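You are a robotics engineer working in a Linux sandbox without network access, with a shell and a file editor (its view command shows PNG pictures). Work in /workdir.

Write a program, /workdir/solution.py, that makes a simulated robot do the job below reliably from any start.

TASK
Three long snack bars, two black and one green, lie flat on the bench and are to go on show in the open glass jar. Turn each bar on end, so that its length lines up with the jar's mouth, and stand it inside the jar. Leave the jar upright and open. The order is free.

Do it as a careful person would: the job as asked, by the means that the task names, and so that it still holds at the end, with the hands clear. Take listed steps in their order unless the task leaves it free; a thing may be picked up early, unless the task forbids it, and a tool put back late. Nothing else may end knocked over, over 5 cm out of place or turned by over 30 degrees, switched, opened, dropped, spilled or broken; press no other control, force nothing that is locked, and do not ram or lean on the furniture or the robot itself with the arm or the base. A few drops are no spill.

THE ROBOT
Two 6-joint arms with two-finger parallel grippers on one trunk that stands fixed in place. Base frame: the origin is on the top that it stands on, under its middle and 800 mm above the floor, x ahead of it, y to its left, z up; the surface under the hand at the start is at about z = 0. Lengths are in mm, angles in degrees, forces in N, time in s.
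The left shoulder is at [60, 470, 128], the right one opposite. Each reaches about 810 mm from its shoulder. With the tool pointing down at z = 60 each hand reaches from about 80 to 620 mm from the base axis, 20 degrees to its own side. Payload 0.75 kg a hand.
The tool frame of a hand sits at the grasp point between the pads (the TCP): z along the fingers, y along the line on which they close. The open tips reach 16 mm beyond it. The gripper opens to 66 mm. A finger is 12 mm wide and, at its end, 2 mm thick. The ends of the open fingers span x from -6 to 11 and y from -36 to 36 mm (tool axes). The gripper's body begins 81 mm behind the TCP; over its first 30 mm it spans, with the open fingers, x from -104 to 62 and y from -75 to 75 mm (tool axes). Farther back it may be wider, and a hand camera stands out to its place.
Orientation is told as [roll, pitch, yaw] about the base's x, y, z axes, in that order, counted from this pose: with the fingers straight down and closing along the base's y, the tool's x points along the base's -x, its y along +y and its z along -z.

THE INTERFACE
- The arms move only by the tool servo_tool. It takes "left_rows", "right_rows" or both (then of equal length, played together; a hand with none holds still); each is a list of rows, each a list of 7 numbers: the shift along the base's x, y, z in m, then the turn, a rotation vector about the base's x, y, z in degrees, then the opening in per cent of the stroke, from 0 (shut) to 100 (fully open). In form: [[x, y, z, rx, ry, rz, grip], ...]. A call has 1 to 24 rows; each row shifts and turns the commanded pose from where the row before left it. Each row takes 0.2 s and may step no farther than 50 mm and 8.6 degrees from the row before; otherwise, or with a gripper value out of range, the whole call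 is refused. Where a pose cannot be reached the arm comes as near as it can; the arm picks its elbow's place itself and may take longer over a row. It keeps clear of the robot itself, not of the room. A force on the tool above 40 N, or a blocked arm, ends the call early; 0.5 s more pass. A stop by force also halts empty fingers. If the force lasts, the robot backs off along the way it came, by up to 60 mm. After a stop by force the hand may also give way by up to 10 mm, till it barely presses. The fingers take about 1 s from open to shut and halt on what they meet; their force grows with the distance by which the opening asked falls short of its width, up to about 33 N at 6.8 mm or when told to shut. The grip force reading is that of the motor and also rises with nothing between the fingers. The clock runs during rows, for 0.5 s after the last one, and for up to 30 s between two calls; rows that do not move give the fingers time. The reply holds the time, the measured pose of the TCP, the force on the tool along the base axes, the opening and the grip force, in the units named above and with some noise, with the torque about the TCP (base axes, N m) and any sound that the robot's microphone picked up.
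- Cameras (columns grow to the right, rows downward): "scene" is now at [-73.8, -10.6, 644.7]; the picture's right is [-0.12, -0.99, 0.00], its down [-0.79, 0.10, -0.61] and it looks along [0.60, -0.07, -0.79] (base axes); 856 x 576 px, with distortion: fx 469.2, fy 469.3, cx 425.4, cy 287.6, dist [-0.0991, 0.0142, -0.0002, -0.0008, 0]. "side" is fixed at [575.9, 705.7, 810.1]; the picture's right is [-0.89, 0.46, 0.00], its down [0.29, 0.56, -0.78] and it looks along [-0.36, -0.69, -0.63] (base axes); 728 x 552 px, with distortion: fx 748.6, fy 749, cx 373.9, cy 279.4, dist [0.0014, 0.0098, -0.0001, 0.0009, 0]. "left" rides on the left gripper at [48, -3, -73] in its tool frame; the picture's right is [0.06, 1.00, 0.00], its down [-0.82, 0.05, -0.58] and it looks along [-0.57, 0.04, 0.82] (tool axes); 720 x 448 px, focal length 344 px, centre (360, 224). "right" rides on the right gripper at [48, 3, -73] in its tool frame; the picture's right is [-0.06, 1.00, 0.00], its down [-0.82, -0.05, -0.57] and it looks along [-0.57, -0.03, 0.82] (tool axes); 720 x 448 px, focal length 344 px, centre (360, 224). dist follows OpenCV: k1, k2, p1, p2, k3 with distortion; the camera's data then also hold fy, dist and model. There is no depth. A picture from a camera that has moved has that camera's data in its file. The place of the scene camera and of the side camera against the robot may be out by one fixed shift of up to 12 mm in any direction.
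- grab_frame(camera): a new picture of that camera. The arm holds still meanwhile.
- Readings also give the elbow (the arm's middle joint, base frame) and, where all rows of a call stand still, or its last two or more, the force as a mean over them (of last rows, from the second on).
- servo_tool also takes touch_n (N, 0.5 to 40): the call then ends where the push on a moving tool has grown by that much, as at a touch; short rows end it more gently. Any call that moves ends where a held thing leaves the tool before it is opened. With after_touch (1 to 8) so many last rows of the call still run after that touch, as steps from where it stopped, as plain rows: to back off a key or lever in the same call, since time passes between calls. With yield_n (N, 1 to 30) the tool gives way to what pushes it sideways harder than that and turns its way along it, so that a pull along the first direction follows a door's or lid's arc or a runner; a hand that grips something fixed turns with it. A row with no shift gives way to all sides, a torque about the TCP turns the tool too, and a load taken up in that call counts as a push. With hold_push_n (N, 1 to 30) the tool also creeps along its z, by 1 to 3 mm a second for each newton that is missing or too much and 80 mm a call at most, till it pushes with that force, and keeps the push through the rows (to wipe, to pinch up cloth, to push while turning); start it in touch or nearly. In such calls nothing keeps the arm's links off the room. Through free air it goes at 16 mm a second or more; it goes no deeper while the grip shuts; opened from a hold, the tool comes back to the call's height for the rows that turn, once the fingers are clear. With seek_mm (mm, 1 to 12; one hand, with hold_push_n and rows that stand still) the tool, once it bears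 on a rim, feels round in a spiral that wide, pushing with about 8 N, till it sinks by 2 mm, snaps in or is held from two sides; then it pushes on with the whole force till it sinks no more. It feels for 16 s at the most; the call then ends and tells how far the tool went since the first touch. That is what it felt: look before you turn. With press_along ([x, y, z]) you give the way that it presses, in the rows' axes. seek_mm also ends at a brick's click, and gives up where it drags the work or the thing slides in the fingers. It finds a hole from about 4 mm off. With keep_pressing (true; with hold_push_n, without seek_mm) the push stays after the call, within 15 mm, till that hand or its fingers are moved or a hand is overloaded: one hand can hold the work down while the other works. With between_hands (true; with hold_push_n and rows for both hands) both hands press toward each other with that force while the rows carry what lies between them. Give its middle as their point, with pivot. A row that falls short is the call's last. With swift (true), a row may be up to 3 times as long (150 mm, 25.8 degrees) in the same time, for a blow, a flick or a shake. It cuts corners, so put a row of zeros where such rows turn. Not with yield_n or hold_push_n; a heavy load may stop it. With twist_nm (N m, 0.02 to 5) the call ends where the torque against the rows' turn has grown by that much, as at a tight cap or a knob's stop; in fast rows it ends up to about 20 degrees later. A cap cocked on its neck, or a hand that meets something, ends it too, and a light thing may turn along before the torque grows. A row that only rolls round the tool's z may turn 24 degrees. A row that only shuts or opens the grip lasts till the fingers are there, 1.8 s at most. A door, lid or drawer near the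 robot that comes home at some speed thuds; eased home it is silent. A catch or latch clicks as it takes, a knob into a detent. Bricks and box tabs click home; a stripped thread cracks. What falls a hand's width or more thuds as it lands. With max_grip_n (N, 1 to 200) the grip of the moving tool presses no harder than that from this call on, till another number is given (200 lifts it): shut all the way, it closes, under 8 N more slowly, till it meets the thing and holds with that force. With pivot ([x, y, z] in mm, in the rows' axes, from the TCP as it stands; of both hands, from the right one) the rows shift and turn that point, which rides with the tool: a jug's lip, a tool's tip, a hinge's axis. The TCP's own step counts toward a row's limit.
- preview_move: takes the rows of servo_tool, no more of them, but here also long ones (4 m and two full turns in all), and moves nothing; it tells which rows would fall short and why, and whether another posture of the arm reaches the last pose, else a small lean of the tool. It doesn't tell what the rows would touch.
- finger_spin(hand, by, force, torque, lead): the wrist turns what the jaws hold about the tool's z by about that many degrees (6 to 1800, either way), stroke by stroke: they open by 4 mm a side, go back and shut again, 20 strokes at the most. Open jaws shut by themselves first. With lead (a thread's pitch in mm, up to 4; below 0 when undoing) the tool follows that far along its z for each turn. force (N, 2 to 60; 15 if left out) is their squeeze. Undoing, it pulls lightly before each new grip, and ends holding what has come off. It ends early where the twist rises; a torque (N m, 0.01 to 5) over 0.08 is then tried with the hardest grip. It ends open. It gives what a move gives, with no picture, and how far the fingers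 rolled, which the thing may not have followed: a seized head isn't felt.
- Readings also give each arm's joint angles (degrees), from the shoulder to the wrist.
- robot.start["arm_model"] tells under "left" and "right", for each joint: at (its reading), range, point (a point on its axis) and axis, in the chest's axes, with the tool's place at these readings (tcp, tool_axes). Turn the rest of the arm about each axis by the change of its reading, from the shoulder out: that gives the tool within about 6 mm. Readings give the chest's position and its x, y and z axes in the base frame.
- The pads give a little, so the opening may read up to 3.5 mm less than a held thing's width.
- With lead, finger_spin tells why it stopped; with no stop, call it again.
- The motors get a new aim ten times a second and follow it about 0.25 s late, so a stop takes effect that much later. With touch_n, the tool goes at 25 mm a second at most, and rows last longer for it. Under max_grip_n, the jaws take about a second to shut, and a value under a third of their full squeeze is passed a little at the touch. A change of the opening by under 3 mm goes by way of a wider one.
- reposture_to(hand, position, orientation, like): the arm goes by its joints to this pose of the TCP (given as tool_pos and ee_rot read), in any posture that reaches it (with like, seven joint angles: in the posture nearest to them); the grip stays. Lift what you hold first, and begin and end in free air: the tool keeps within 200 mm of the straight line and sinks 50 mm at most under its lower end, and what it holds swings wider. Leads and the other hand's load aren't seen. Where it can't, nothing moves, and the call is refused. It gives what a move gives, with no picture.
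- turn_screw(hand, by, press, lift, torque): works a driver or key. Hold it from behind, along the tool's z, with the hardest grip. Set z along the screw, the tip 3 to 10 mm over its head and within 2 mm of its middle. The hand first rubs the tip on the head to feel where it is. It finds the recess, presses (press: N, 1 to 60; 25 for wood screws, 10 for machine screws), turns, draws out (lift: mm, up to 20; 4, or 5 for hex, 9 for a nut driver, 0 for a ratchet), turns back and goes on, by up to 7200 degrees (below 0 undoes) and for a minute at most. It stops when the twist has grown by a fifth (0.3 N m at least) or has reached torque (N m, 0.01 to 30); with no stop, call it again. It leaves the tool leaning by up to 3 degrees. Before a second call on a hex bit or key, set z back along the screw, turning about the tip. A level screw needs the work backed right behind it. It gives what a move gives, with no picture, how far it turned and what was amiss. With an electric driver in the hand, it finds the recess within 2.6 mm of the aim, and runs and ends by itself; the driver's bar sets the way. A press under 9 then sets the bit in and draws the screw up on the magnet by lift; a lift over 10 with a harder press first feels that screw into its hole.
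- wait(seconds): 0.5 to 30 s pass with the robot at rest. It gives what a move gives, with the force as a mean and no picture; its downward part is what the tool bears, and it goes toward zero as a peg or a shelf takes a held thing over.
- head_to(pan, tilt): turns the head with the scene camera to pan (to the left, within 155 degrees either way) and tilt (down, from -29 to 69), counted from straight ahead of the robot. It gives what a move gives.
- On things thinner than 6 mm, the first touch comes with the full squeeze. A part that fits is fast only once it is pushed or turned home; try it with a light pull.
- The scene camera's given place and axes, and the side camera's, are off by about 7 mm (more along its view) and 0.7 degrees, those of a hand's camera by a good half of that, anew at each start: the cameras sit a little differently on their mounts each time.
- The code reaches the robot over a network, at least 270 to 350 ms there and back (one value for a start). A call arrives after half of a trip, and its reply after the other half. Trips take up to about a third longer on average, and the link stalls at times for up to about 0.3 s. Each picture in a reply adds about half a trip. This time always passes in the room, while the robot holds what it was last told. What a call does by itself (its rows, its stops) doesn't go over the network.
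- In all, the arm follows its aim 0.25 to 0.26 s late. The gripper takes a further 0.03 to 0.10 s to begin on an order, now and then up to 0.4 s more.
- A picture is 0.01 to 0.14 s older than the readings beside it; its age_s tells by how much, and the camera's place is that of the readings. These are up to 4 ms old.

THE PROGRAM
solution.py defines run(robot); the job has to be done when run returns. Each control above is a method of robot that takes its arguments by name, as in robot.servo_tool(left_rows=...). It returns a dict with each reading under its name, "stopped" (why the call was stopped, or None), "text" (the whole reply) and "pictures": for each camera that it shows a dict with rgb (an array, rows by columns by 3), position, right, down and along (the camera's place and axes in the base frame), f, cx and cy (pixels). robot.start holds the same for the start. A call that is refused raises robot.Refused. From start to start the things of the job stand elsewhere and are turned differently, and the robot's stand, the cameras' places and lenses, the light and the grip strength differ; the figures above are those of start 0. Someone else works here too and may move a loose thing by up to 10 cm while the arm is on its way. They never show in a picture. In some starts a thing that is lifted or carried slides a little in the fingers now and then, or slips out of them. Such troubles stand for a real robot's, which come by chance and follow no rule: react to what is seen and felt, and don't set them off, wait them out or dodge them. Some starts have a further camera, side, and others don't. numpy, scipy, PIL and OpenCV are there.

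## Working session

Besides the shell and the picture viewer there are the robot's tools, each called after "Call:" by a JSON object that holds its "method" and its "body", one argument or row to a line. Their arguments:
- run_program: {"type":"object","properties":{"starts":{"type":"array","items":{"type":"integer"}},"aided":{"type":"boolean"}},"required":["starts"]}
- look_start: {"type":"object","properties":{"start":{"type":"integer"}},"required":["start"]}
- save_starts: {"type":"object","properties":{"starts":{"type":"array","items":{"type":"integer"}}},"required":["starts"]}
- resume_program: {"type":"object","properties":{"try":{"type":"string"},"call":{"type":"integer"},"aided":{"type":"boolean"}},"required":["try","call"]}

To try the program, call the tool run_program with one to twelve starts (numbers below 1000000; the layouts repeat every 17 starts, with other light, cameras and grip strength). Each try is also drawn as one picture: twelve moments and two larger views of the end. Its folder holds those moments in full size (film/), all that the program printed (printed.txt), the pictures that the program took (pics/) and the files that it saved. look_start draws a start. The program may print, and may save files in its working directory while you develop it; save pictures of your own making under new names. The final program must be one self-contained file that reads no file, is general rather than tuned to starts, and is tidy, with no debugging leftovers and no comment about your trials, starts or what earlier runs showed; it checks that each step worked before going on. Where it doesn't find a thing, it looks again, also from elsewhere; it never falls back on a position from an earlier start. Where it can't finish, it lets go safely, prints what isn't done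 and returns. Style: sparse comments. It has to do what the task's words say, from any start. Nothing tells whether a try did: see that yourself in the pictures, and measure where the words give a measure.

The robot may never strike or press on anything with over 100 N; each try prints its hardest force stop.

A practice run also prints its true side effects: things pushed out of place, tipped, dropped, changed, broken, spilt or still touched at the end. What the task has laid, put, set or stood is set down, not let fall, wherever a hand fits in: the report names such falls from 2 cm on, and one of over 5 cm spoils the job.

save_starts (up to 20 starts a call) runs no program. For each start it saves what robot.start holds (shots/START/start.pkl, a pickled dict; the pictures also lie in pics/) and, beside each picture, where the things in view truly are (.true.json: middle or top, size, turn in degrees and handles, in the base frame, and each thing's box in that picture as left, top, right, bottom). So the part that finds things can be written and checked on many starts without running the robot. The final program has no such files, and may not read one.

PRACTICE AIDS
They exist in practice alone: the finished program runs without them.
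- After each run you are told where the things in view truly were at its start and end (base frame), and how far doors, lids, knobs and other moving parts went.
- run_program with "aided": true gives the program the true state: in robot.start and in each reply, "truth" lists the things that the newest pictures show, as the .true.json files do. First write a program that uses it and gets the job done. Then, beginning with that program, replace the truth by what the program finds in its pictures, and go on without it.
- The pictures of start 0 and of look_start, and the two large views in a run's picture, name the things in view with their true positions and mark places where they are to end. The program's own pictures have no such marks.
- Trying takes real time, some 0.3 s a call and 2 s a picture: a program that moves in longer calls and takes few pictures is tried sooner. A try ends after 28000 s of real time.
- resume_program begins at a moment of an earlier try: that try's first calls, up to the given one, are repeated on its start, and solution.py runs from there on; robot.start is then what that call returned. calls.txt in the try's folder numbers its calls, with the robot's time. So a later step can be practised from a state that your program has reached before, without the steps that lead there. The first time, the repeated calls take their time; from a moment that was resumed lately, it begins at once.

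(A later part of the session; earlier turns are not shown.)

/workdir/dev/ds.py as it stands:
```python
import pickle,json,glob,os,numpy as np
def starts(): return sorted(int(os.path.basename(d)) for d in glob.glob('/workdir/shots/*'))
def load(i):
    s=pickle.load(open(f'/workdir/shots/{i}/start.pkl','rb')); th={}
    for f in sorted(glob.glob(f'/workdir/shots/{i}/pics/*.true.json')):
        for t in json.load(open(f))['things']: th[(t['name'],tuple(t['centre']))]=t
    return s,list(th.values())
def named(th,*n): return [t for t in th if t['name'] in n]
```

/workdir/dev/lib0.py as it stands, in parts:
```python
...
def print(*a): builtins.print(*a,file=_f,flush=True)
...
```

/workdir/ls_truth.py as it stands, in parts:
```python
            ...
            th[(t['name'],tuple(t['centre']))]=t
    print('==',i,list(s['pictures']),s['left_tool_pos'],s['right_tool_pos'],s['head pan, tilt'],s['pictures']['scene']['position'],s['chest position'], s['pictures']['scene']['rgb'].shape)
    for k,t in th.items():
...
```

```bash
cd /workdir/dev; cat > p0_head.py <<'E'
"""Stands three snack bars on end in a glass jar.

Each bar is pinched at one end with the hand leaning far back, which leaves it hanging upright once
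the hand leans over the jar. A bar that can't be taken so is first laid down somewhere better.
Lengths are in mm, angles in degrees, places in the base frame unless said otherwise.
"""
import itertools
from collections import namedtuple

import cv2
import numpy as np
from scipy import ndimage, optimize
from scipy.spatial.transform import Rotation

WANTED = {'black': 2, 'green': 1}
BAR_HALF, BAR_WIDTH, BAR_MID = 62.5, 34.0, 10.0
JAR_OUT, JAR_IN, JAR_TOP, JAR_FLOOR = 50.0, 46.5, 164.0, 4.0
TIP, STROKE = 16.0, 66.0
SIGN = {'left': -1.0, 'right': 1.0}
EX, EY, UP = np.eye(3)

Bar = namedtuple('Bar', 'colour centre az')


class Trouble(Exception):
    """A step did not go as planned."""


def norm(v):
    return np.linalg.norm(v, axis=-1)


def unit(v):
    return v / np.maximum(norm(v), 1e-9)[..., None]


def turn(axis, deg):
    """Rotation matrices about axis 0, 1 or 2."""
    a = np.radians(deg)
    i, j = (axis + 1) % 3, (axis + 2) % 3
    m = np.zeros(np.shape(a) + (3, 3))
    m[..., axis, axis] = 1
    m[..., i, i] = m[..., j, j] = np.cos(a)
    m[..., j, i], m[..., i, j] = np.sin(a), -np.sin(a)
    return m


def heading(az):
    return turn(2, az)[..., 0]


def azimuth(v):
    return np.degrees(np.arctan2(v[..., 1], v[..., 0]))


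def wrap(deg, period=360):
    return (deg + period / 2) % period - period / 2


def flat(p):
    return p * (1, 1, 0)


def rotvec(m):
    return Rotation.from_matrix(m).as_rotvec(degrees=True)


def place(points, origin, axes):
    """Points of a body frame in the base frame, for one pose or many."""
    return origin[..., None, :] + points @ np.swapaxes(axes, -1, -2)


def segment_distance(points, a, b):
    d = b - a
    t = np.clip(((points - a) * d).sum(-1) / (d * d).sum(-1), 0, 1)
    return norm(points - a - t[..., None] * d)


E
cat > p1_vis.py <<'E'
# ---------------------------------------------------------------- pictures

class View:
    """A picture, as log brightness and colour, with its camera."""

    def __init__(self, picture, pos=None, axes=None):
        self.rgb = np.log(cv2.GaussianBlur(picture['rgb'].astype(np.float32), (0, 0), 0.7) + 8)
        self.dark = -self.rgb.mean(2)
        self.tint = {'black': self.dark, 'green': self.rgb[..., 1] - self.rgb[..., 2]}
        self.pos = np.array(picture['position'], float) if pos is None else pos
        self.axes = np.array([picture[k] for k in ('right', 'down', 'along')]) if axes is None else axes
        self.focal = np.array([picture['f'], picture.get('fy', picture['f'])])
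        self.centre = np.array([picture['cx'], picture['cy']]) - 0.5
        self.dist = picture.get('dist')

    def project(self, points):
        c = (points - self.pos) @ self.axes.T
        n = c[..., :2] / np.maximum(c[..., 2:], 1)
        if self.dist is not None:
            k1, k2, _, _, k3 = self.dist
            r2 = np.minimum((n * n).sum(-1, keepdims=True), 2.5)
            n = n * (1 + r2 * (k1 + r2 * (k2 + r2 * k3)))
        return n * self.focal + self.centre

    def hide(self, mask):
        for image in self.tint.values():
            image[mask > 0] = np.nan

    def cover(self, points, grow=0):
        """Mask of the convex hull of points."""
        mask = np.zeros(self.dark.shape, np.uint8)
        hull = cv2.convexHull(np.clip(self.project(points), -5000, 5000).round().astype(np.int32))
        cv2.fillConvexPoly(mask, hull, 1)
        cv2.polylines(mask, [hull], True, 1, 1 + 2 * grow)
        return mask > 0

    def step(self, image, points, outward, reach=(1.2, 3.0)):
        """How much higher the image is inside an outline than outside; NaN where hidden."""
        at = self.project(points)
        d = unit(self.project(points + outward) - at)
        return sum(sample(image, at - r * d) - sample(image, at + r * d) for r in reach) / len(reach)


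def sample(image, uv):
    grid = uv.astype(np.float32).reshape(-1, uv.shape[-2], 2)
    out = cv2.remap(image, grid, None, cv2.INTER_LINEAR, borderValue=(np.nan,) * 4)
    return out.reshape(uv.shape[:-1] + image.shape[2:])


def rate(step, full):
    """Mean of the steps along an outline, each counted as 1 at the most."""
    return np.nan_to_num(np.clip(step / full, -1, 1)).mean(-1)


def best_fit(score, start, span, tries=3000):
    """The parameters within start +- span that score highest, and their score."""
    start, span = np.asarray(start, float), np.asarray(span, float)
    x = np.random.default_rng(0).uniform(-1, 1, (tries, len(start)))
    x[:tries // 2] *= 0.5
    first = np.concatenate([score(start + part * span) for part in np.array_split(x, tries // 1000)])
    found = optimize.differential_evolution(
        lambda p: -score(start + p.T * span), [(-1, 1)] * len(start), strategy='randtobest1bin',
        init=x[np.argsort(-first)[:80]], maxiter=50, tol=1e-4, recombination=0.9,
        seed=0, polish=False, vectorized=True, updating='deferred')
    return start + found.x * span, -found.fun


def disc(radius):
    return cv2.getStructuringElement(cv2.MORPH_ELLIPSE, (2 * int(radius) + 1,) * 2)


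def mirrored(points):
    return np.concatenate([points, points * (1, -1, 1)])


def camera_mount(side):
    """Nominal place and axes of a hand's camera in its tool frame."""
    s = SIGN[side]
    along = unit(np.array([-0.574, -0.0345 * s, 0.818]))
    down = unit(np.cross(along, [-0.06 * s, 0.998, 0]))
    return np.array([48, 3 * s, -73.4]), np.array([np.cross(down, along), down, along])


def fit_mount(picture, side, opening):
    """Where the camera really sits on the hand, from the outline of the fingertips."""
    corners = np.array([[13.5, 0, -9], [5.2, 0, TIP], [-5, 0, TIP], [-11, 1.8, 0]]) + opening / 2 * EY
    normals = [(1, 0, 0.3), (0, -1, 0.3), (-1, -1, 0)]
    points = mirrored(np.concatenate([np.linspace(a, b, 12)[1:-1] for a, b in zip(corners, corners[1:])]))
    outward = mirrored(np.repeat(normals, 10, 0))
    view = View(picture, *camera_mount(side))
    shift, score = best_fit(lambda x: rate(view.step(view.dark, points - x[:, None], outward), 1.2),
                            np.zeros(3), [8, 8, 8])
    return view.pos + shift, score


# ---------------------------------------------------------------- bars

def bar_outline(along, ends):
    """Points and outward directions of a lying bar's outline, in its own frame."""
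    half = np.interp(np.abs(along), [34, 44], [15.5, BAR_WIDTH / 2])
    points = [np.stack([along, half, 0 * along], 1)]
    outward = [np.tile(EY, (len(along), 1))]
    for end in ends:
        points.append(np.linspace([61.3 * end, 3, 0], [61.3 * end, 16, 0], 5))
        outward.append(np.tile(EX * end, (5, 1)))
    return mirrored(np.concatenate(points)), mirrored(np.concatenate(outward))


def fit_bar_above(view, bar, span):
    """Refines a bar seen from above; span is for x, y, z and azimuth."""
    points, outward = bar_outline(np.linspace(-59, 59, 16), (-1, 1))

    def score(x):
        axes = turn(2, x[:, 3])
        step = view.step(view.tint[bar.colour], place(points, x[:, :3], axes), place(outward, 0 * x[:, :3], axes))
        return rate(step, 0.8)
    x, quality = best_fit(score, [*bar.centre, bar.az], span)
    return Bar(bar.colour, x[:3], x[3]), quality


def fit_bar_end(view, bar, span):
    """Refines a bar seen at a low angle from behind its end; span is for x, y, z and azimuth."""
    along = 1 / np.linspace(1 / 100.5, 1 / 200, 18) - 100 - BAR_HALF + 1
    points, outward = bar_outline(along, (-1,))
    is_end = outward[:, 0] != 0
    points = points + BAR_HALF * EX

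    def score(x):
        axes = turn(2, x[:, 3]) @ turn(1, x[:, 4]) @ turn(0, x[:, 5])
        step = view.step(view.tint[bar.colour], place(points, x[:, :3], axes), place(outward, 0 * x[:, :3], axes))
        return rate(np.where(is_end, np.abs(step), step), 0.9)
    end = bar.centre - BAR_HALF * heading(bar.az)
    x, quality = best_fit(score, [*end, bar.az, 0, 0], [*span, 7, 7], 12000)
    return Bar(bar.colour, x[:3] + BAR_HALF * heading(x[3]), x[3]), quality


# ---------------------------------------------------------------- jar

def ring(n):
    return heading(np.arange(n) * 360 / n)


def jar_points(jar):
    return np.concatenate([jar + JAR_OUT * ring(24) + z * UP for z in (0, JAR_TOP)])


def glass(step, full=0.03):
    """Like rate, for the faint edges of glass: strong edges belong to other things."""
    return rate(np.where(np.abs(step) < 0.25, step, 0), full)


def jar_silhouette(view, base):
    """How well the jar's silhouette fits at each of these places."""
    away = flat(base - view.pos)
    axes = turn(2, azimuth(away))
    edge = 90 + np.degrees(np.arcsin(np.clip(JAR_OUT / norm(away).mean(), 0, 0.3)))
    far, near = heading(np.linspace(-edge, edge, 14)), heading(np.linspace(edge, 360 - edge, 14))
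    sides = mirrored(np.tile(heading(edge), (12, 1)))
    heights = np.r_[[JAR_TOP] * 14, [0] * 14, np.tile(np.linspace(8, JAR_TOP - 8, 12), 2)]
    outward = np.concatenate([far, near, sides])
    points = place(JAR_OUT * outward + heights[:, None] * UP, base, axes)
    return glass(view.step(view.dark, points, place(outward, 0 * base, axes), (1.5, 2.5)))


def find_jar(view):
    """The place on the bench where the jar's silhouette fits best, and how well."""
    ys = np.arange(-480, 481, 3.0)
    rows = [np.stack([x + 0 * ys, ys, 0 * ys], 1) for x in np.arange(60, 600, 3.0)]
    scores = np.concatenate([jar_silhouette(view, row) for row in rows])
    x, quality = best_fit(lambda x: jar_silhouette(view, x), np.concatenate(rows)[scores.argmax()], [6, 6, 8], 1000)
    return view.pos + (x - view.pos) * view.pos[2] / (view.pos[2] - x[2]), quality


def fit_mouth(view, mouth, axes, span):
    """The centre of the jar's mouth in a picture from above it, and how well it fits."""
    outward = ring(60) @ axes.T

    def score(x):
        outer = view.step(view.dark, x[:, None] + (JAR_OUT - 0.3) * outward, outward, (1.2, 2.5))
        inner = view.step(view.dark, x[:, None] + JAR_IN * outward, outward, (1.5,))
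        return 0.7 * glass(outer) + 0.3 * glass(inner)
    return best_fit(score, mouth, span, 12000)


def fit_axis(view, mouth):
    """The jar's upright as it appears from the hand, from its floor, and how well it fits."""
    circle = ring(60)

    def score(x):
        axes = turn(0, x[:, 0]) @ turn(1, x[:, 1])
        points = place(JAR_IN * circle - (JAR_TOP - JAR_FLOOR) * UP, mouth, axes)
        return glass(-view.step(view.dark, points, circle))
    x, quality = best_fit(score, [0, 0], [8, 8], 2000)
    return turn(0, x[0]) @ turn(1, x[1]), quality


E
cat > t.py <<'E'
from ds import *
import time
exec(open('p0_head.py').read()+open('p1_vis.py').read())
M={'left':[],'right':[]}; J=[]
for i in starts():
    s,th=load(i)
    t=time.time()
    for k in M:
        p,q=fit_mount(s['pictures'][k],k,66); M[k].append(np.r_[p-camera_mount(k)[0],q])
    t1=time.time()
    j,q=find_jar(View(s['pictures']['scene'])); e=j-flat(np.array(named(th,'glass storage jar')[0]['centre'])); J.append(np.r_[e[:2],q])
    if i<4 or norm(e)>20 or q<.6: print(i,e.round(1),round(q,2),round(t1-t,2),round(time.time()-t1,2))
for k in M: a=np.array(M[k]); print(k,a.mean(0).round(2),a.std(0).round(2),a.min(0).round(2),a.max(0).round(2))
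a=np.array(J); print(a.mean(0).round(2),a.std(0).round(2),a.min(0).round(2),a.max(0).round(2))
E
python t.py
```

```text
0 [ -0.9 -12.2   0. ] 0.97 0.59 2.19
1 [14.2 -8.1  0. ] 1.0 0.39 1.6
2 [-14.3  10.4   0. ] 0.9 0.46 1.89
3 [22.6 -4.7  0. ] 1.0 0.43 1.82
4 [-29.    8.5   0. ] 0.88 0.59 2.22
12 [-22.9  16.1   0. ] 0.88 0.41 1.74
5013 [-19.1  -8.2   0. ] 0.9 0.66 2.38
5030 [ -6.6 -23.9   0. ] 0.87 0.51 2.14
5032 [-8.9 18.8  0. ] 0.87 0.41 1.99
5033 [-21.5  -4.8   0. ] 1.0 0.42 1.58
5055 [-25.5   6.9   0. ] 0.99 0.43 2.04
left [-3.34  0.   -0.43  0.81] [2.77 2.48 3.54 0.07] [-8.  -5.2 -8.   0.5] [1.97 6.46 8.   0.95]
right [-3.81 -0.42  0.16  0.8 ] [2.71 2.47 3.62 0.11] [-8.   -7.14 -7.94  0.4 ] [3.11 5.19 8.   0.95]
[-2.41 -0.56  0.93] [10.8   8.74  0.05] [-29.   -23.91   0.8 ] [22.59 18.84  1.  ]
```

```bash
cd /workdir/dev; cat > t.py <<'E'
from ds import *
exec(open('p0_head.py').read()+open('p1_vis.py').read())
xs=np.arange(220,-140,-1.); ys=np.arange(660,-660,-1.)
G=np.stack(np.broadcast_arrays(xs[:,None],ys[None],0.),-1)
A=[]
for i in starts():
    s,th=load(i); v=View(s['pictures']['scene']); A.append(sample(v.rgb,v.project(G)))
    if i==5: one=A[-1]
    if i==10: two=A[-1]
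f=lambda m:np.clip((np.nan_to_num(m)-2.8)*95,0,255).astype('u1')[:,:,::-1].copy()
m=f(np.nanmedian(np.array(A,'f2'),0))
for y in range(-600,601,100): cv2.line(m,(660-y,0),(660-y,360),(0,0,255),1)
for x in range(-100,201,100): cv2.line(m,(0,220-x),(1320,220-x),(0,0,255),1)
cv2.imwrite('/workdir/pics/z.png',np.vstack([m,f(one),f(two)]))
E
python t.py 2>&1 | tail -3
```

```text
(no output)
```

View /workdir/pics/z.png

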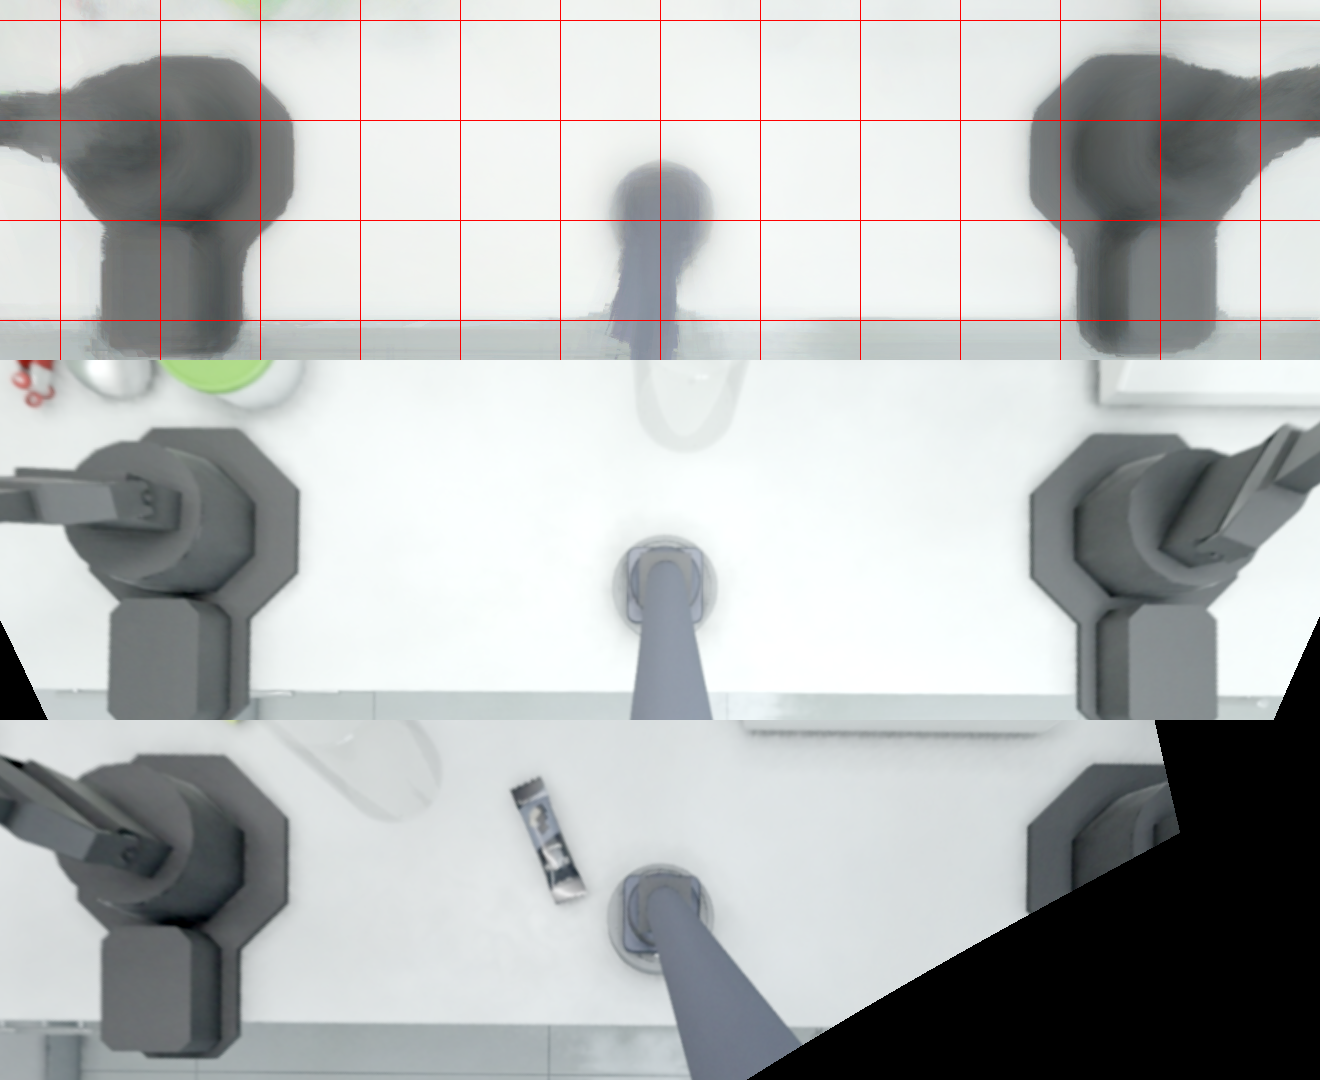

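```bash
cd /workdir/dev; python - <<'E'
s=open('p1_vis.py').read()
s=s.replace('''"""Nominal place and axes of a hand's camera in its tool frame."""''','''"""Nominal place and axes of a hand's camera in the hand's frame."""''')
s=s.replace("np.array([48, 3 * s, -73.4])","np.array([48, 3 * s, -73.4]) - TIP")
s=s.replace("[[13.5, 0, -9], [5.2, 0, TIP], [-5, 0, TIP], [-11, 1.8, 0]]","[[13.5, 0, -25], [5.2, 0, 0], [-5, 0, 0], [-11, 1.8, -16]]")
s=s.replace("np.zeros(3), [8, 8, 8])","np.zeros(3), [11, 10, 13], 6000)")
s=s.replace('''# ---------------------------------------------------------------- bars
''','''def align_scene(view):
    """Corrects the scene camera's place by the outline of the arms' base plates."""
    corners = np.array([[-25, 412, 0], [18, 368, 0], [103, 368, 0], [162, 428, 5], [162, 490, 5]], float)
    points = mirrored(np.concatenate([np.linspace(a, b, 10)[1:-1] for a, b in zip(corners, corners[1:])]))
    outward = mirrored(np.repeat(np.cross(np.diff(corners, axis=0), UP), 8, 0)) / 50

    def score(x):
        seen = place(points - view.pos - x[:, None, :3], view.pos, turn(2, -x[:, 3]))
        return rate(view.step(view.dark, seen, outward), 1.2)
    x, quality = best_fit(score, np.zeros(4), [35, 35, 30, 2], 8000)
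    if quality > 0.6:
        view.pos, view.axes = view.pos + x[:3], view.axes @ turn(2, x[3]).T
    return quality


# ---------------------------------------------------------------- bars
''')
s=s.replace('''    x, quality = best_fit(lambda x: jar_silhouette(view, x), np.concatenate(rows)[scores.argmax()], [6, 6, 8], 1000)
    return view.pos + (x - view.pos) * view.pos[2] / (view.pos[2] - x[2]), quality
''','''    return best_fit(lambda x: jar_silhouette(view, x), np.concatenate(rows)[scores.argmax()], [6, 6, 0], 1000)
''').replace("return rate(np.where(np.abs(step) < 0.25, step, 0), full)","return rate(np.where(np.abs(step) < 0.25, step, 0), full)")
s=s.replace("(1.5, 2.5)))","(1.2, 2.2)), 0.05)")
open('p1_vis.py','w').write(s)
s=open('p0_head.py').read()
s=s.replace("TIP, STROKE = 16.0, 66.0","TIP = np.array([3.5, 0, 16.0])  # the hand's frame sits here in the tool frame, between the fingertips\nSTROKE = 66.0")
open('p0_head.py','w').write(s)
E
cat > p2_scene.py <<'E'
# ---------------------------------------------------------------- the bench from above

CELL, CORNER = 2.0, np.array([-120.0, -760.0, 0])
GRID = CORNER + CELL * np.stack([*np.indices((420, 760)), np.zeros((420, 760))], -1)


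def masked_blur(image, mask, sigma):
    def blur(a):
        small = cv2.resize(a.astype(np.float32), None, fx=0.25, fy=0.25, interpolation=cv2.INTER_AREA)
        return cv2.resize(cv2.GaussianBlur(small, (0, 0), sigma / 4), mask.shape[::-1])
    weight = np.repeat(mask[..., None], 3, -1)
    return (blur(np.where(weight, image, 0)) + 1e-4 * image[mask].mean(0)) / (blur(weight) + 1e-4)


def bare_bench(view, cleared):
    """Cells that show the smooth bench; picture regions in cleared count as such."""
    smooth = cv2.GaussianBlur(view.rgb, (0, 0), 1.2)
    slope = np.hypot(*np.gradient(smooth, axis=(0, 1))).max(2)
    slope = sample(np.where(cleared, 0, slope), view.project(GRID))
    even = (slope < 0.022).astype(np.uint8)
    labels = ndimage.label(cv2.erode(even, disc(5)))[0]
    middle = labels[(np.abs(GRID[..., 0] - 300) < 220) & (np.abs(GRID[..., 1]) < 330) & (labels > 0)]
    if not middle.size:
        raise Trouble('the bench is not in view')
    bare = (labels == np.bincount(middle).argmax()).astype(np.uint8)
    for _ in range(12):
        bare = cv2.dilate(bare, disc(1)) & even
    return cv2.dilate(bare, disc(1)) > 0


def bar_kernels():
    x, y = CELL * (np.indices((85, 85)) - 42)
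    for az in range(0, 180, 6):
        u = heading(az)
        along, across = np.abs(x * u[0] + y * u[1]), np.abs(y * u[0] - x * u[1])
        inside = (along < 60) & (across < 15)
        sides = (along < 60) & (across > 21) & (across < 29)
        ends = (along > 67) & (along < 77) & (across < 17)
        yield az, (inside / inside.sum() - 0.6 * sides / sides.sum() - 0.4 * ends / ends.sum()).astype(np.float32)


def find_bars(view, robot_mask):
    """Everything that looks like a bar lying on the bench, with how well it fits."""
    uv = view.project(GRID + BAR_MID * UP)
    top = sample(view.rgb, uv)
    bare = bare_bench(view, False) & np.isfinite(top[..., 0])
    r, g, b = np.nan_to_num(top - masked_blur(top, bare, 40)).transpose(2, 0, 1)
    own = ~(sample(robot_mask.astype(np.float32), uv) < 0.5)
    looks = {'black': np.clip(-(r + g + b) / 3 / 0.5 - 0.4, 0, 1) * (r - b < 0.25) * (g - b < 0.25),
             'green': np.clip((g - b) / 0.2 - 0.3, 0, 1) * (r - g < 0.02) * (r - g > -0.1 - 0.3 * (g - b))}
    found = []
    for colour, look in looks.items():
        look = np.where(own, 0, look).astype(np.float32)
        angles, match = zip(*[(az, cv2.filter2D(look, -1, kernel)) for az, kernel in bar_kernels()])
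        which, match = np.argmax(match, 0), np.max(match, 0)
        for _ in range(5):
            cell = np.unravel_index(match.argmax(), match.shape)
            level = match[cell]
            if level < 0.35:
                break
            guess = Bar(colour, GRID[cell] + BAR_MID * UP, angles[which[cell]])
            bar, quality = fit_bar_above(view, guess, [6, 6, 0, 6])
            found.append((bar, level, quality))
            match[bar_distance(GRID + BAR_MID * UP, bar) < 14] = 0
    return found


def bar_points(bar):
    corners = np.array(list(itertools.product((-1, 1), repeat=3))) * (BAR_HALF, BAR_WIDTH / 2, BAR_MID)
    return place(corners, bar.centre, turn(2, bar.az))


def bar_distance(points, bar):
    beyond = np.abs((points - bar.centre) @ turn(2, bar.az)) - (BAR_HALF, BAR_WIDTH / 2, BAR_MID)
    return norm(np.maximum(beyond, 0)) + np.minimum(beyond.max(-1), 0)


def height_map(view, bare):
    """How high things may stand on each cell, given what they hide from the camera."""
    taken = (~bare).astype(np.float32)
    broad = cv2.morphologyEx(taken[::4, ::4], cv2.MORPH_OPEN, disc(17))
    broad = cv2.resize(cv2.dilate(broad, disc(8)), bare.shape[::-1]) > 0.5
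    limit = np.where(broad, 125, 80)
    limit[(GRID[..., 0] > 500) | (np.abs(GRID[..., 1]) > 620)] = 450
    heights, standing = np.zeros(bare.shape), np.ones(bare.shape, bool)
    for z in np.arange(0, 450, 5.0):
        shadow = flat(view.pos) + (GRID - flat(view.pos)) * view.pos[2] / (view.pos[2] - z)
        standing &= ~(sample(taken, ((shadow - CORNER) / CELL)[..., 1::-1]) < 0.5) & (z < limit)
        heights[standing] = z + 5
    return heights


E
cat > t.py <<'E'
from ds import *
import time,sys
exec(open('p0_head.py').read()+open('p1_vis.py').read()+open('p2_scene.py').read())
J=[];B=[];M=[];F=[]
for i in starts():
    s,th=load(i)
    v=View(s['pictures']['scene']); p0=v.pos.copy(); qa=align_scene(v)
    M.append(np.r_[fit_mount(s['pictures']['right'],'right',66)[0]-camera_mount('right')[0]])
    j,q=find_jar(v); e=j-flat(np.array(named(th,'glass storage jar')[0]['centre']))
    if qa>.6: J.append(np.r_[e[:2],q,qa,v.pos-p0])
    t=time.time()
    f=find_bars(v,np.zeros(v.dark.shape,bool)); tb=named(th,'sesame bar','pea stick pack'); hit=0
    for b,l,q in f:
        t0=min(tb,key=lambda t:norm(b.centre-t['centre'])); e=b.centre-t0['centre']
        if norm(e)<35:
            hit+=1
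            if qa>.6: B.append(np.r_[e[:2],wrap(b.az-t0['yaw']-90,180),l,q,b.colour=='green'])
        else: F.append((i,b.colour,b.centre[:2].round().tolist(),round(float(l),2),round(float(q),2)))
    if hit!=3 or i<2: print(i,hit,time.time()-t)
np.set_printoptions(suppress=True,linewidth=150)
B=np.array(B)
for a in (np.array(M),np.array(J),B[B[:,5]==0],B[B[:,5]==1]): print(len(a),a.mean(0).round(2),a.std(0).round(2),a.min(0).round(2),a.max(0).round(2),sep='\n ')
print(len(F)); print(sorted(F,key=lambda f:-f[3]-f[4])[:25])
E
python t.py
```

```text
0 3 3.2868456840515137
1 3 3.7032065391540527
77
 [-0.52 -0.33  0.64]
 [3.13 2.38 3.99]
 [-10.8   -5.56  -7.98]
 [ 6.61  5.18 12.48]
66
 [-2.21 -0.37  0.88  0.79 -1.42  0.28  0.96]
 [ 2.19  2.56  0.05  0.08 11.21  9.77  7.02]
 [ -8.59  -8.31   0.75   0.61 -21.04 -23.13 -13.57]
 [ 4.51  6.25  0.97  0.91 21.3  19.02 20.06]
132
 [-1.66  0.31 -0.12  0.91  0.85  0.  ]
 [2.1  1.59 0.52 0.04 0.06 0.  ]
 [-10.77  -4.45  -1.91   0.73   0.65   0.  ]
 [4.01 4.96 1.02 0.97 0.92 0.  ]
66
 [-1.42 -0.87 -0.02  0.87  0.55  1.  ]
 [1.17 1.18 0.34 0.03 0.03 0.  ]
 [-5.22 -3.6  -0.72  0.8   0.49  1.  ]
 [0.85 2.02 0.74 0.94 0.6  1.  ]
231
[(1, 'black', [102.0, 757.0], 0.63, 0.62), (6, 'black', [75.0, 750.0], 0.64, 0.61), (5058, 'black', [700.0, -711.0], 0.67, 0.55), (5048, 'black', [316.0, -473.0], 0.63, 0.57), (5034, 'black', [704.0, -566.0], 0.66, 0.52), (5007, 'black', [669.0, -742.0], 0.67, 0.5), (5011, 'black', [668.0, -738.0], 0.68, 0.49), (5025, 'black', [316.0, -475.0], 0.65, 0.51), (5003, 'black', [682.0, -358.0], 0.74, 0.41), (5016, 'black', [713.0, -151.0], 0.65, 0.5), (5056, 'black', [274.0, 533.0], 0.73, 0.42), (5056, 'black', [91.0, 753.0], 0.63, 0.52), (5041, 'black', [87.0, 691.0], 0.66, 0.48), (8, 'black', [275.0, 440.0], 0.73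, 0.41), (5023, 'black', [272.0, 436.0], 0.73, 0.41), (5047, 'black', [690.0, -573.0], 0.68, 0.45), (0, 'black', [704.0, -541.0], 0.66, 0.47), (7, 'black', [271.0, 530.0], 0.71, 0.42), (5016, 'black', [698.0, -336.0], 0.65, 0.48), (5034, 'black', [712.0, -410.0], 0.66, 0.47), (5017, 'black', [681.0, -426.0], 0.66, 0.46), (5040, 'black', [73.0, -732.0], 0.57, 0.55), (5048, 'black', [392.0, -473.0], 0.61, 0.51), (5053, 'black', [682.0, -415.0], 0.66, 0.46), (5002, 'black', [690.0, -416.0], 0.66, 0.45)]
```

```bash
cd /workdir/dev; cat > t.py <<'E'
from ds import *
import time,sys
exec(open('p0_head.py').read()+open('p1_vis.py').read()+open('p2_scene.py').read())
ims=[]
for i in [0,1,3,5,6,9,10,14,15,16,5001,5016]:
    s,th=load(i)
    v=View(s['pictures']['scene']); qa=align_scene(v)
    j,q=find_jar(v); f=sorted(find_bars(v,np.zeros(v.dark.shape,bool)),key=lambda f:-f[1]-f[2]-.3*(f[0].colour=='green'))[:3]
    cl=v.cover(jar_points(j),3)
    for b,_,_ in f: cl|=v.cover(bar_points(b),7)
    bare=bare_bench(v,cl); H=height_map(v,bare)
    top=np.clip(np.exp(np.nan_to_num(sample(v.rgb,v.project(GRID))))-8,0,255).astype('u1')[:,:,::-1]
    col=cv2.applyColorMap(np.clip(H*1.7,0,255).astype('u1'),cv2.COLORMAP_JET)
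    im=np.where(H[...,None]>0,top*.55+col*.45,top).astype('u1')[::-1,::-1].copy()
    for t in th:
        if t['name'] in('shop scale','lid','green tub lid','purple tub lid'):
            c=(np.array(t['centre'])-CORNER)/CELL; p=(int(759-c[1]),int(419-c[0]))
            if t['name']=='shop scale': cv2.rectangle(im,(p[0]-80,p[1]-90),(p[0]+80,p[1]+90),(255,255,255),1)
            else: cv2.circle(im,p,int(t['size'][0]/4),(255,255,255),1)
    cv2.putText(im,str(i),(5,410),0,1,(0,0,255),2); ims.append(cv2.resize(im,None,fx=.8,fy=.8,interpolation=cv2.INTER_AREA))
cv2.imwrite('/workdir/pics/z.png',np.vstack([np.hstack(ims[k:k+3]) for k in range(0,len(ims),3)]))
E
python t.py
```

```text
(no output)
```

View /workdir/pics/z.png

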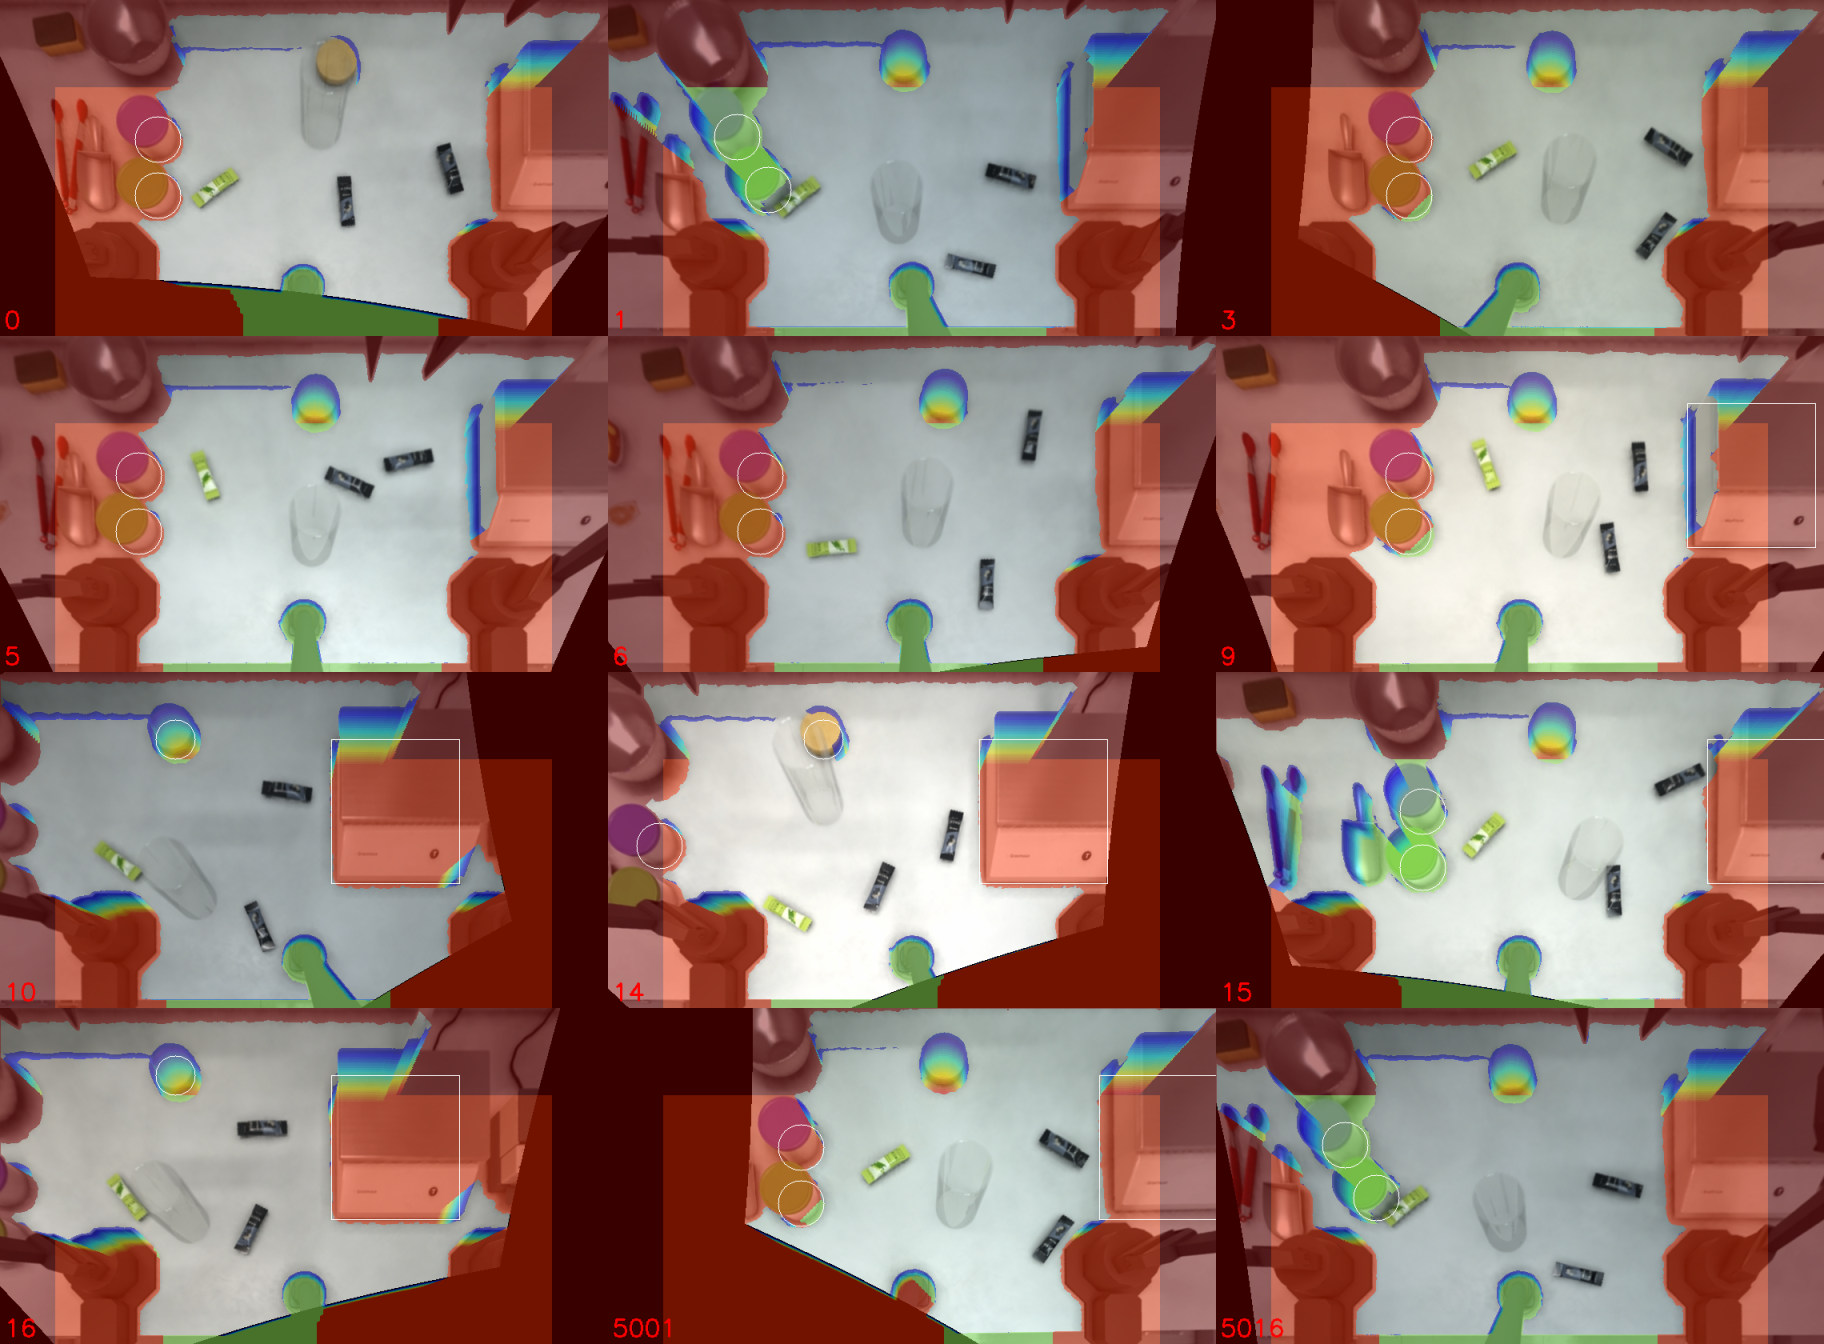

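```bash
cd /workdir/dev; cat > p2_scene.py <<'E'
# ---------------------------------------------------------------- the bench from above

CELL, CORNER = 2.0, np.array([-120.0, -760.0, 0])
GRID = CORNER + CELL * np.stack([*np.indices((420, 760)), np.zeros((420, 760))], -1)


def grown(mask, mm):
    return ndimage.distance_transform_edt(~mask) * CELL <= mm if mask.any() else mask


def opened(mask, mm):
    return grown(~grown(~mask, mm), mm)


def from_above(view, image, z=0):
    return sample(image.astype(np.float32), view.project(GRID + z * UP))


def even_cells(view, glassy=False):
    """Cells without an edge; in glassy parts of the picture only strong edges count."""
    slope = np.hypot(*np.gradient(cv2.GaussianBlur(view.rgb, (0, 0), 1.2), axis=(0, 1))).max(2)
    return from_above(view, slope - 0.05 * glassy) < 0.022


def open_bench(even):
    """The largest smooth stretch in front of the robot."""
    labels = ndimage.label(~grown(~even, 16))[0]
    middle = labels[(np.abs(GRID[..., 0] - 300) < 220) & (np.abs(GRID[..., 1]) < 330) & (labels > 0)]
    if not middle.size:
        raise Trouble('the bench is not in view')
    return labels == np.bincount(middle).argmax()


def off_bench_colour(view, bench, z=0):
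    """Log colour of each cell, less that of the bench around it."""
    def blur(a):
        small = cv2.resize(a.astype(np.float32), None, fx=0.25, fy=0.25, interpolation=cv2.INTER_AREA)
        return cv2.resize(cv2.GaussianBlur(small, (0, 0), 12), bench.shape[::-1])
    top = from_above(view, view.rgb, z)
    weight = np.repeat(bench[..., None], 3, -1) & np.isfinite(top)
    local = (blur(np.where(weight, top, 0)) + 1e-3 * np.nanmean(top[bench], 0)) / (blur(weight) + 1e-3)
    return np.nan_to_num(top - local)


def own_parts():
    """The arms' bases and the foot of the head's post, as convex footprints with heights."""
    parts = [(52 * ring(16), 12), (42 * ring(16), 45)]
    for y in (-470, 470):
        box = [[-135, y - 52, 0], [0, y - 52, 0], [0, y + 52, 0], [-135, y + 52, 0]]
        parts += [((60, y, 0) + 111 * heading(np.arange(22.5, 360, 45)), 8),
                  ((60, y, 0) + 66 * ring(16), 100), (np.array(box, float), 80)]
    return parts


def own_mask(view, grow):
    return np.any([view.cover(np.concatenate([foot, foot + z * UP]), grow) for foot, z in own_parts()], 0)


def bar_points(bar):
    corners = np.array(list(itertools.product((-1, 1), repeat=3))) * (BAR_HALF, BAR_WIDTH / 2, BAR_MID)
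    return place(corners, bar.centre, turn(2, bar.az))


def bar_distance(points, bar):
    beyond = np.abs((points - bar.centre) @ turn(2, bar.az)) - (BAR_HALF, BAR_WIDTH / 2, BAR_MID)
    return norm(np.maximum(beyond, 0)) + np.minimum(beyond.max(-1), 0)


def bar_kernels():
    x, y = CELL * (np.indices((85, 85)) - 42)
    for az in range(0, 180, 6):
        u = heading(az)
        along, across = np.abs(x * u[0] + y * u[1]), np.abs(y * u[0] - x * u[1])
        inside = (along < 60) & (across < 15)
        sides = (along < 60) & (across > 21) & (across < 29)
        ends = (along > 67) & (along < 77) & (across < 17)
        yield az, (inside / inside.sum() - 0.6 * sides / sides.sum() - 0.4 * ends / ends.sum()).astype(np.float32)


def find_bars(view):
    """All that looks like a bar lying on the bench, as (rating, bar), the best first."""
    bench = open_bench(even_cells(view))
    r, g, b = off_bench_colour(view, bench, BAR_MID).transpose(2, 0, 1)
    looks = {'black': np.clip(-(r + g + b) / 1.5 - 0.4, 0, 1) * (r - b < 0.25) * (g - b < 0.25),
             'green': np.clip((g - b) / 0.2 - 0.3, 0, 1) * (r - g < 0.02) * (r - g > -0.1 - 0.3 * (g - b))}
    own = ~(from_above(view, own_mask(view, 2), BAR_MID) < 0.5)
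    near_bench = grown(bench, 30)
    found = []
    for colour, look in looks.items():
        look = np.where(own, 0, look).astype(np.float32)
        angles, match = zip(*[(az, cv2.filter2D(look, -1, kernel)) for az, kernel in bar_kernels()])
        which, match = np.argmax(match, 0), np.max(match, 0)
        match[(GRID[..., 0] > 640) | ~grown(bench, 110)] = 0
        for _ in range(6):
            cell = np.unravel_index(match.argmax(), match.shape)
            if match[cell] < 0.4:
                break
            guess = Bar(colour, GRID[cell] + BAR_MID * UP, angles[which[cell]])
            bar, outline = fit_bar_above(view, guess, [6, 6, 0, 6])
            gap = bar_distance(GRID + BAR_MID * UP, bar)
            around = near_bench[(gap > 8) & (gap < 20)].mean()
            found.append(((match[cell] + outline / OUTLINE[colour] + around) / 3, bar))
            match[gap < 14] = 0
    return sorted(found, key=lambda f: -f[0])


def height_map(view, jar, bars, filled):
    """How high the other things may stand on each cell, given what they hide from the camera."""
    glassy = view.cover(jar_points(jar), 3)
    known = np.any([own_mask(view, 5), glassy & filled] + [view.cover(bar_points(b), 6) for b in bars], 0)
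    even = even_cells(view, glassy)
    bench = open_bench(even)
    cleared = from_above(view, known) > 0.5
    bare = ndimage.binary_dilation(bench | cleared & grown(bench, 60), np.ones((3, 3)), 12, even | cleared)
    taken = opened(~grown(bare, 2), 5)

    off = off_bench_colour(view, bench)
    tops = ((off.mean(2) < -0.3) | (np.ptp(off, axis=2) > 0.3)) & ~cleared
    broad = opened(tops & (np.ptp(off, axis=2) < 0.15) & (off.mean(2) > -1), 75)
    tops = opened(tops, 25)

    def hides(mask, z):
        shadow = flat(view.pos) + (GRID - flat(view.pos)) * view.pos[2] / (view.pos[2] - z)
        return sample(mask.astype(np.float32), ((shadow - CORNER) / CELL)[..., 1::-1])
    scale = grown(hides(broad, 110) > 0.5, 20)
    limit = np.where(grown(scale, 130), 120, 75)
    limit[(GRID[..., 0] > 510) | (np.abs(GRID[..., 1]) > 640)] = 450
    heights = np.where(scale, 120.0, np.where((hides(tops, 65) > 0.5) & grown(taken, 30), 75, 0))
    standing = np.ones(heights.shape, bool)
    for z in np.r_[0:125:5, 125:450:25]:
        standing &= ~(hides(taken, z) < 0.5) & (z < limit)
        heights[standing] = np.maximum(heights[standing], z + (5 if z < 125 else 25))
    heights[GRID[..., 0] < -70] = 0
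    for foot, z in own_parts():
        cells = cv2.fillConvexPoly(np.zeros(heights.shape, np.uint8), ((foot - CORNER) / CELL)[:, 1::-1].astype(np.int32), 1)
        heights = np.maximum(heights, z * cells)
    return heights


E
sed -i "s/^WANTED = .*/WANTED = {'black': 2, 'green': 1}\nOUTLINE = {'black': 0.85, 'green': 0.6}  # how well a bar's outline fits where all of it shows/" p0_head.py
cat > t.py <<'E'
from ds import *
import time,sys
exec(open('p0_head.py').read()+open('p1_vis.py').read()+open('p2_scene.py').read())
ims=[]
for i in [0,1,3,5,6,9,10,14,15,16,5001,5016]:
    s,th=load(i); t=time.time()
    v=View(s['pictures']['scene']); qa=align_scene(v)
    j,q=find_jar(v); f=find_bars(v); t1=time.time()
    H=height_map(v,j,[b for _,b in f[:3]],False); print(i,[round(float(a),2) for a,b in f],round(t1-t,1),round(time.time()-t1,1))
    top=np.clip(np.exp(np.nan_to_num(sample(v.rgb,v.project(GRID))))-8,0,255).astype('u1')[:,:,::-1]
    col=cv2.applyColorMap(np.clip(H*1.7,0,255).astype('u1'),cv2.COLORMAP_JET)
    im=np.where(H[...,None]>0,top*.55+col*.45,top).astype('u1')[::-1,::-1].copy()
    for t in th:
        if t['name'] in('shop scale','lid','green tub lid','purple tub lid'):
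            c=(np.array(t['centre'])-CORNER)/CELL; p=(int(759-c[1]),int(419-c[0]))
            if t['name']=='shop scale': cv2.rectangle(im,(p[0]-80,p[1]-90),(p[0]+80,p[1]+90),(255,255,255),1)
            else: cv2.circle(im,p,int(t['size'][0]/4),(255,255,255),1)
    cv2.putText(im,str(i),(5,410),0,1,(0,0,255),2); ims.append(cv2.resize(im,None,fx=.7,fy=.7,interpolation=cv2.INTER_AREA))
cv2.imwrite('/workdir/pics/z.png',np.vstack([np.hstack(ims[k:k+3]) for k in range(0,len(ims),3)]))
E
python t.py
```

```text
0 [0.99, 0.98, 0.95, 0.44, 0.39, 0.39, 0.31] 5.8 1.6
1 [0.95, 0.88, 0.84, 0.57, 0.5, 0.45, 0.44] 8.1 2.0
3 [0.95, 0.94, 0.92, 0.49, 0.43, 0.33, 0.32] 7.1 1.7
5 [0.99, 0.98, 0.9, 0.54, 0.42, 0.4, 0.39] 7.2 2.0
6 [0.99, 0.92, 0.9, 0.52, 0.42, 0.39, 0.37] 7.9 1.8
9 [0.99, 0.97, 0.96, 0.59, 0.42, 0.39, 0.36] 8.3 2.2
10 [0.97, 0.88, 0.88, 0.57, 0.47, 0.44, 0.42] 8.5 1.8
14 [0.99, 0.95, 0.88, 0.52, 0.44, 0.37, 0.3] 7.6 1.7
15 [0.94, 0.93, 0.91, 0.42, 0.39, 0.35, 0.34] 7.1 1.6
16 [0.96, 0.93, 0.92, 0.53, 0.46, 0.46, 0.24] 7.0 1.7
5001 [0.92, 0.92, 0.9, 0.42, 0.36, 0.35, 0.29] 6.1 1.5
5016 [0.97, 0.85, 0.85, 0.55, 0.43, 0.42, 0.41] 5.8 1.3
```

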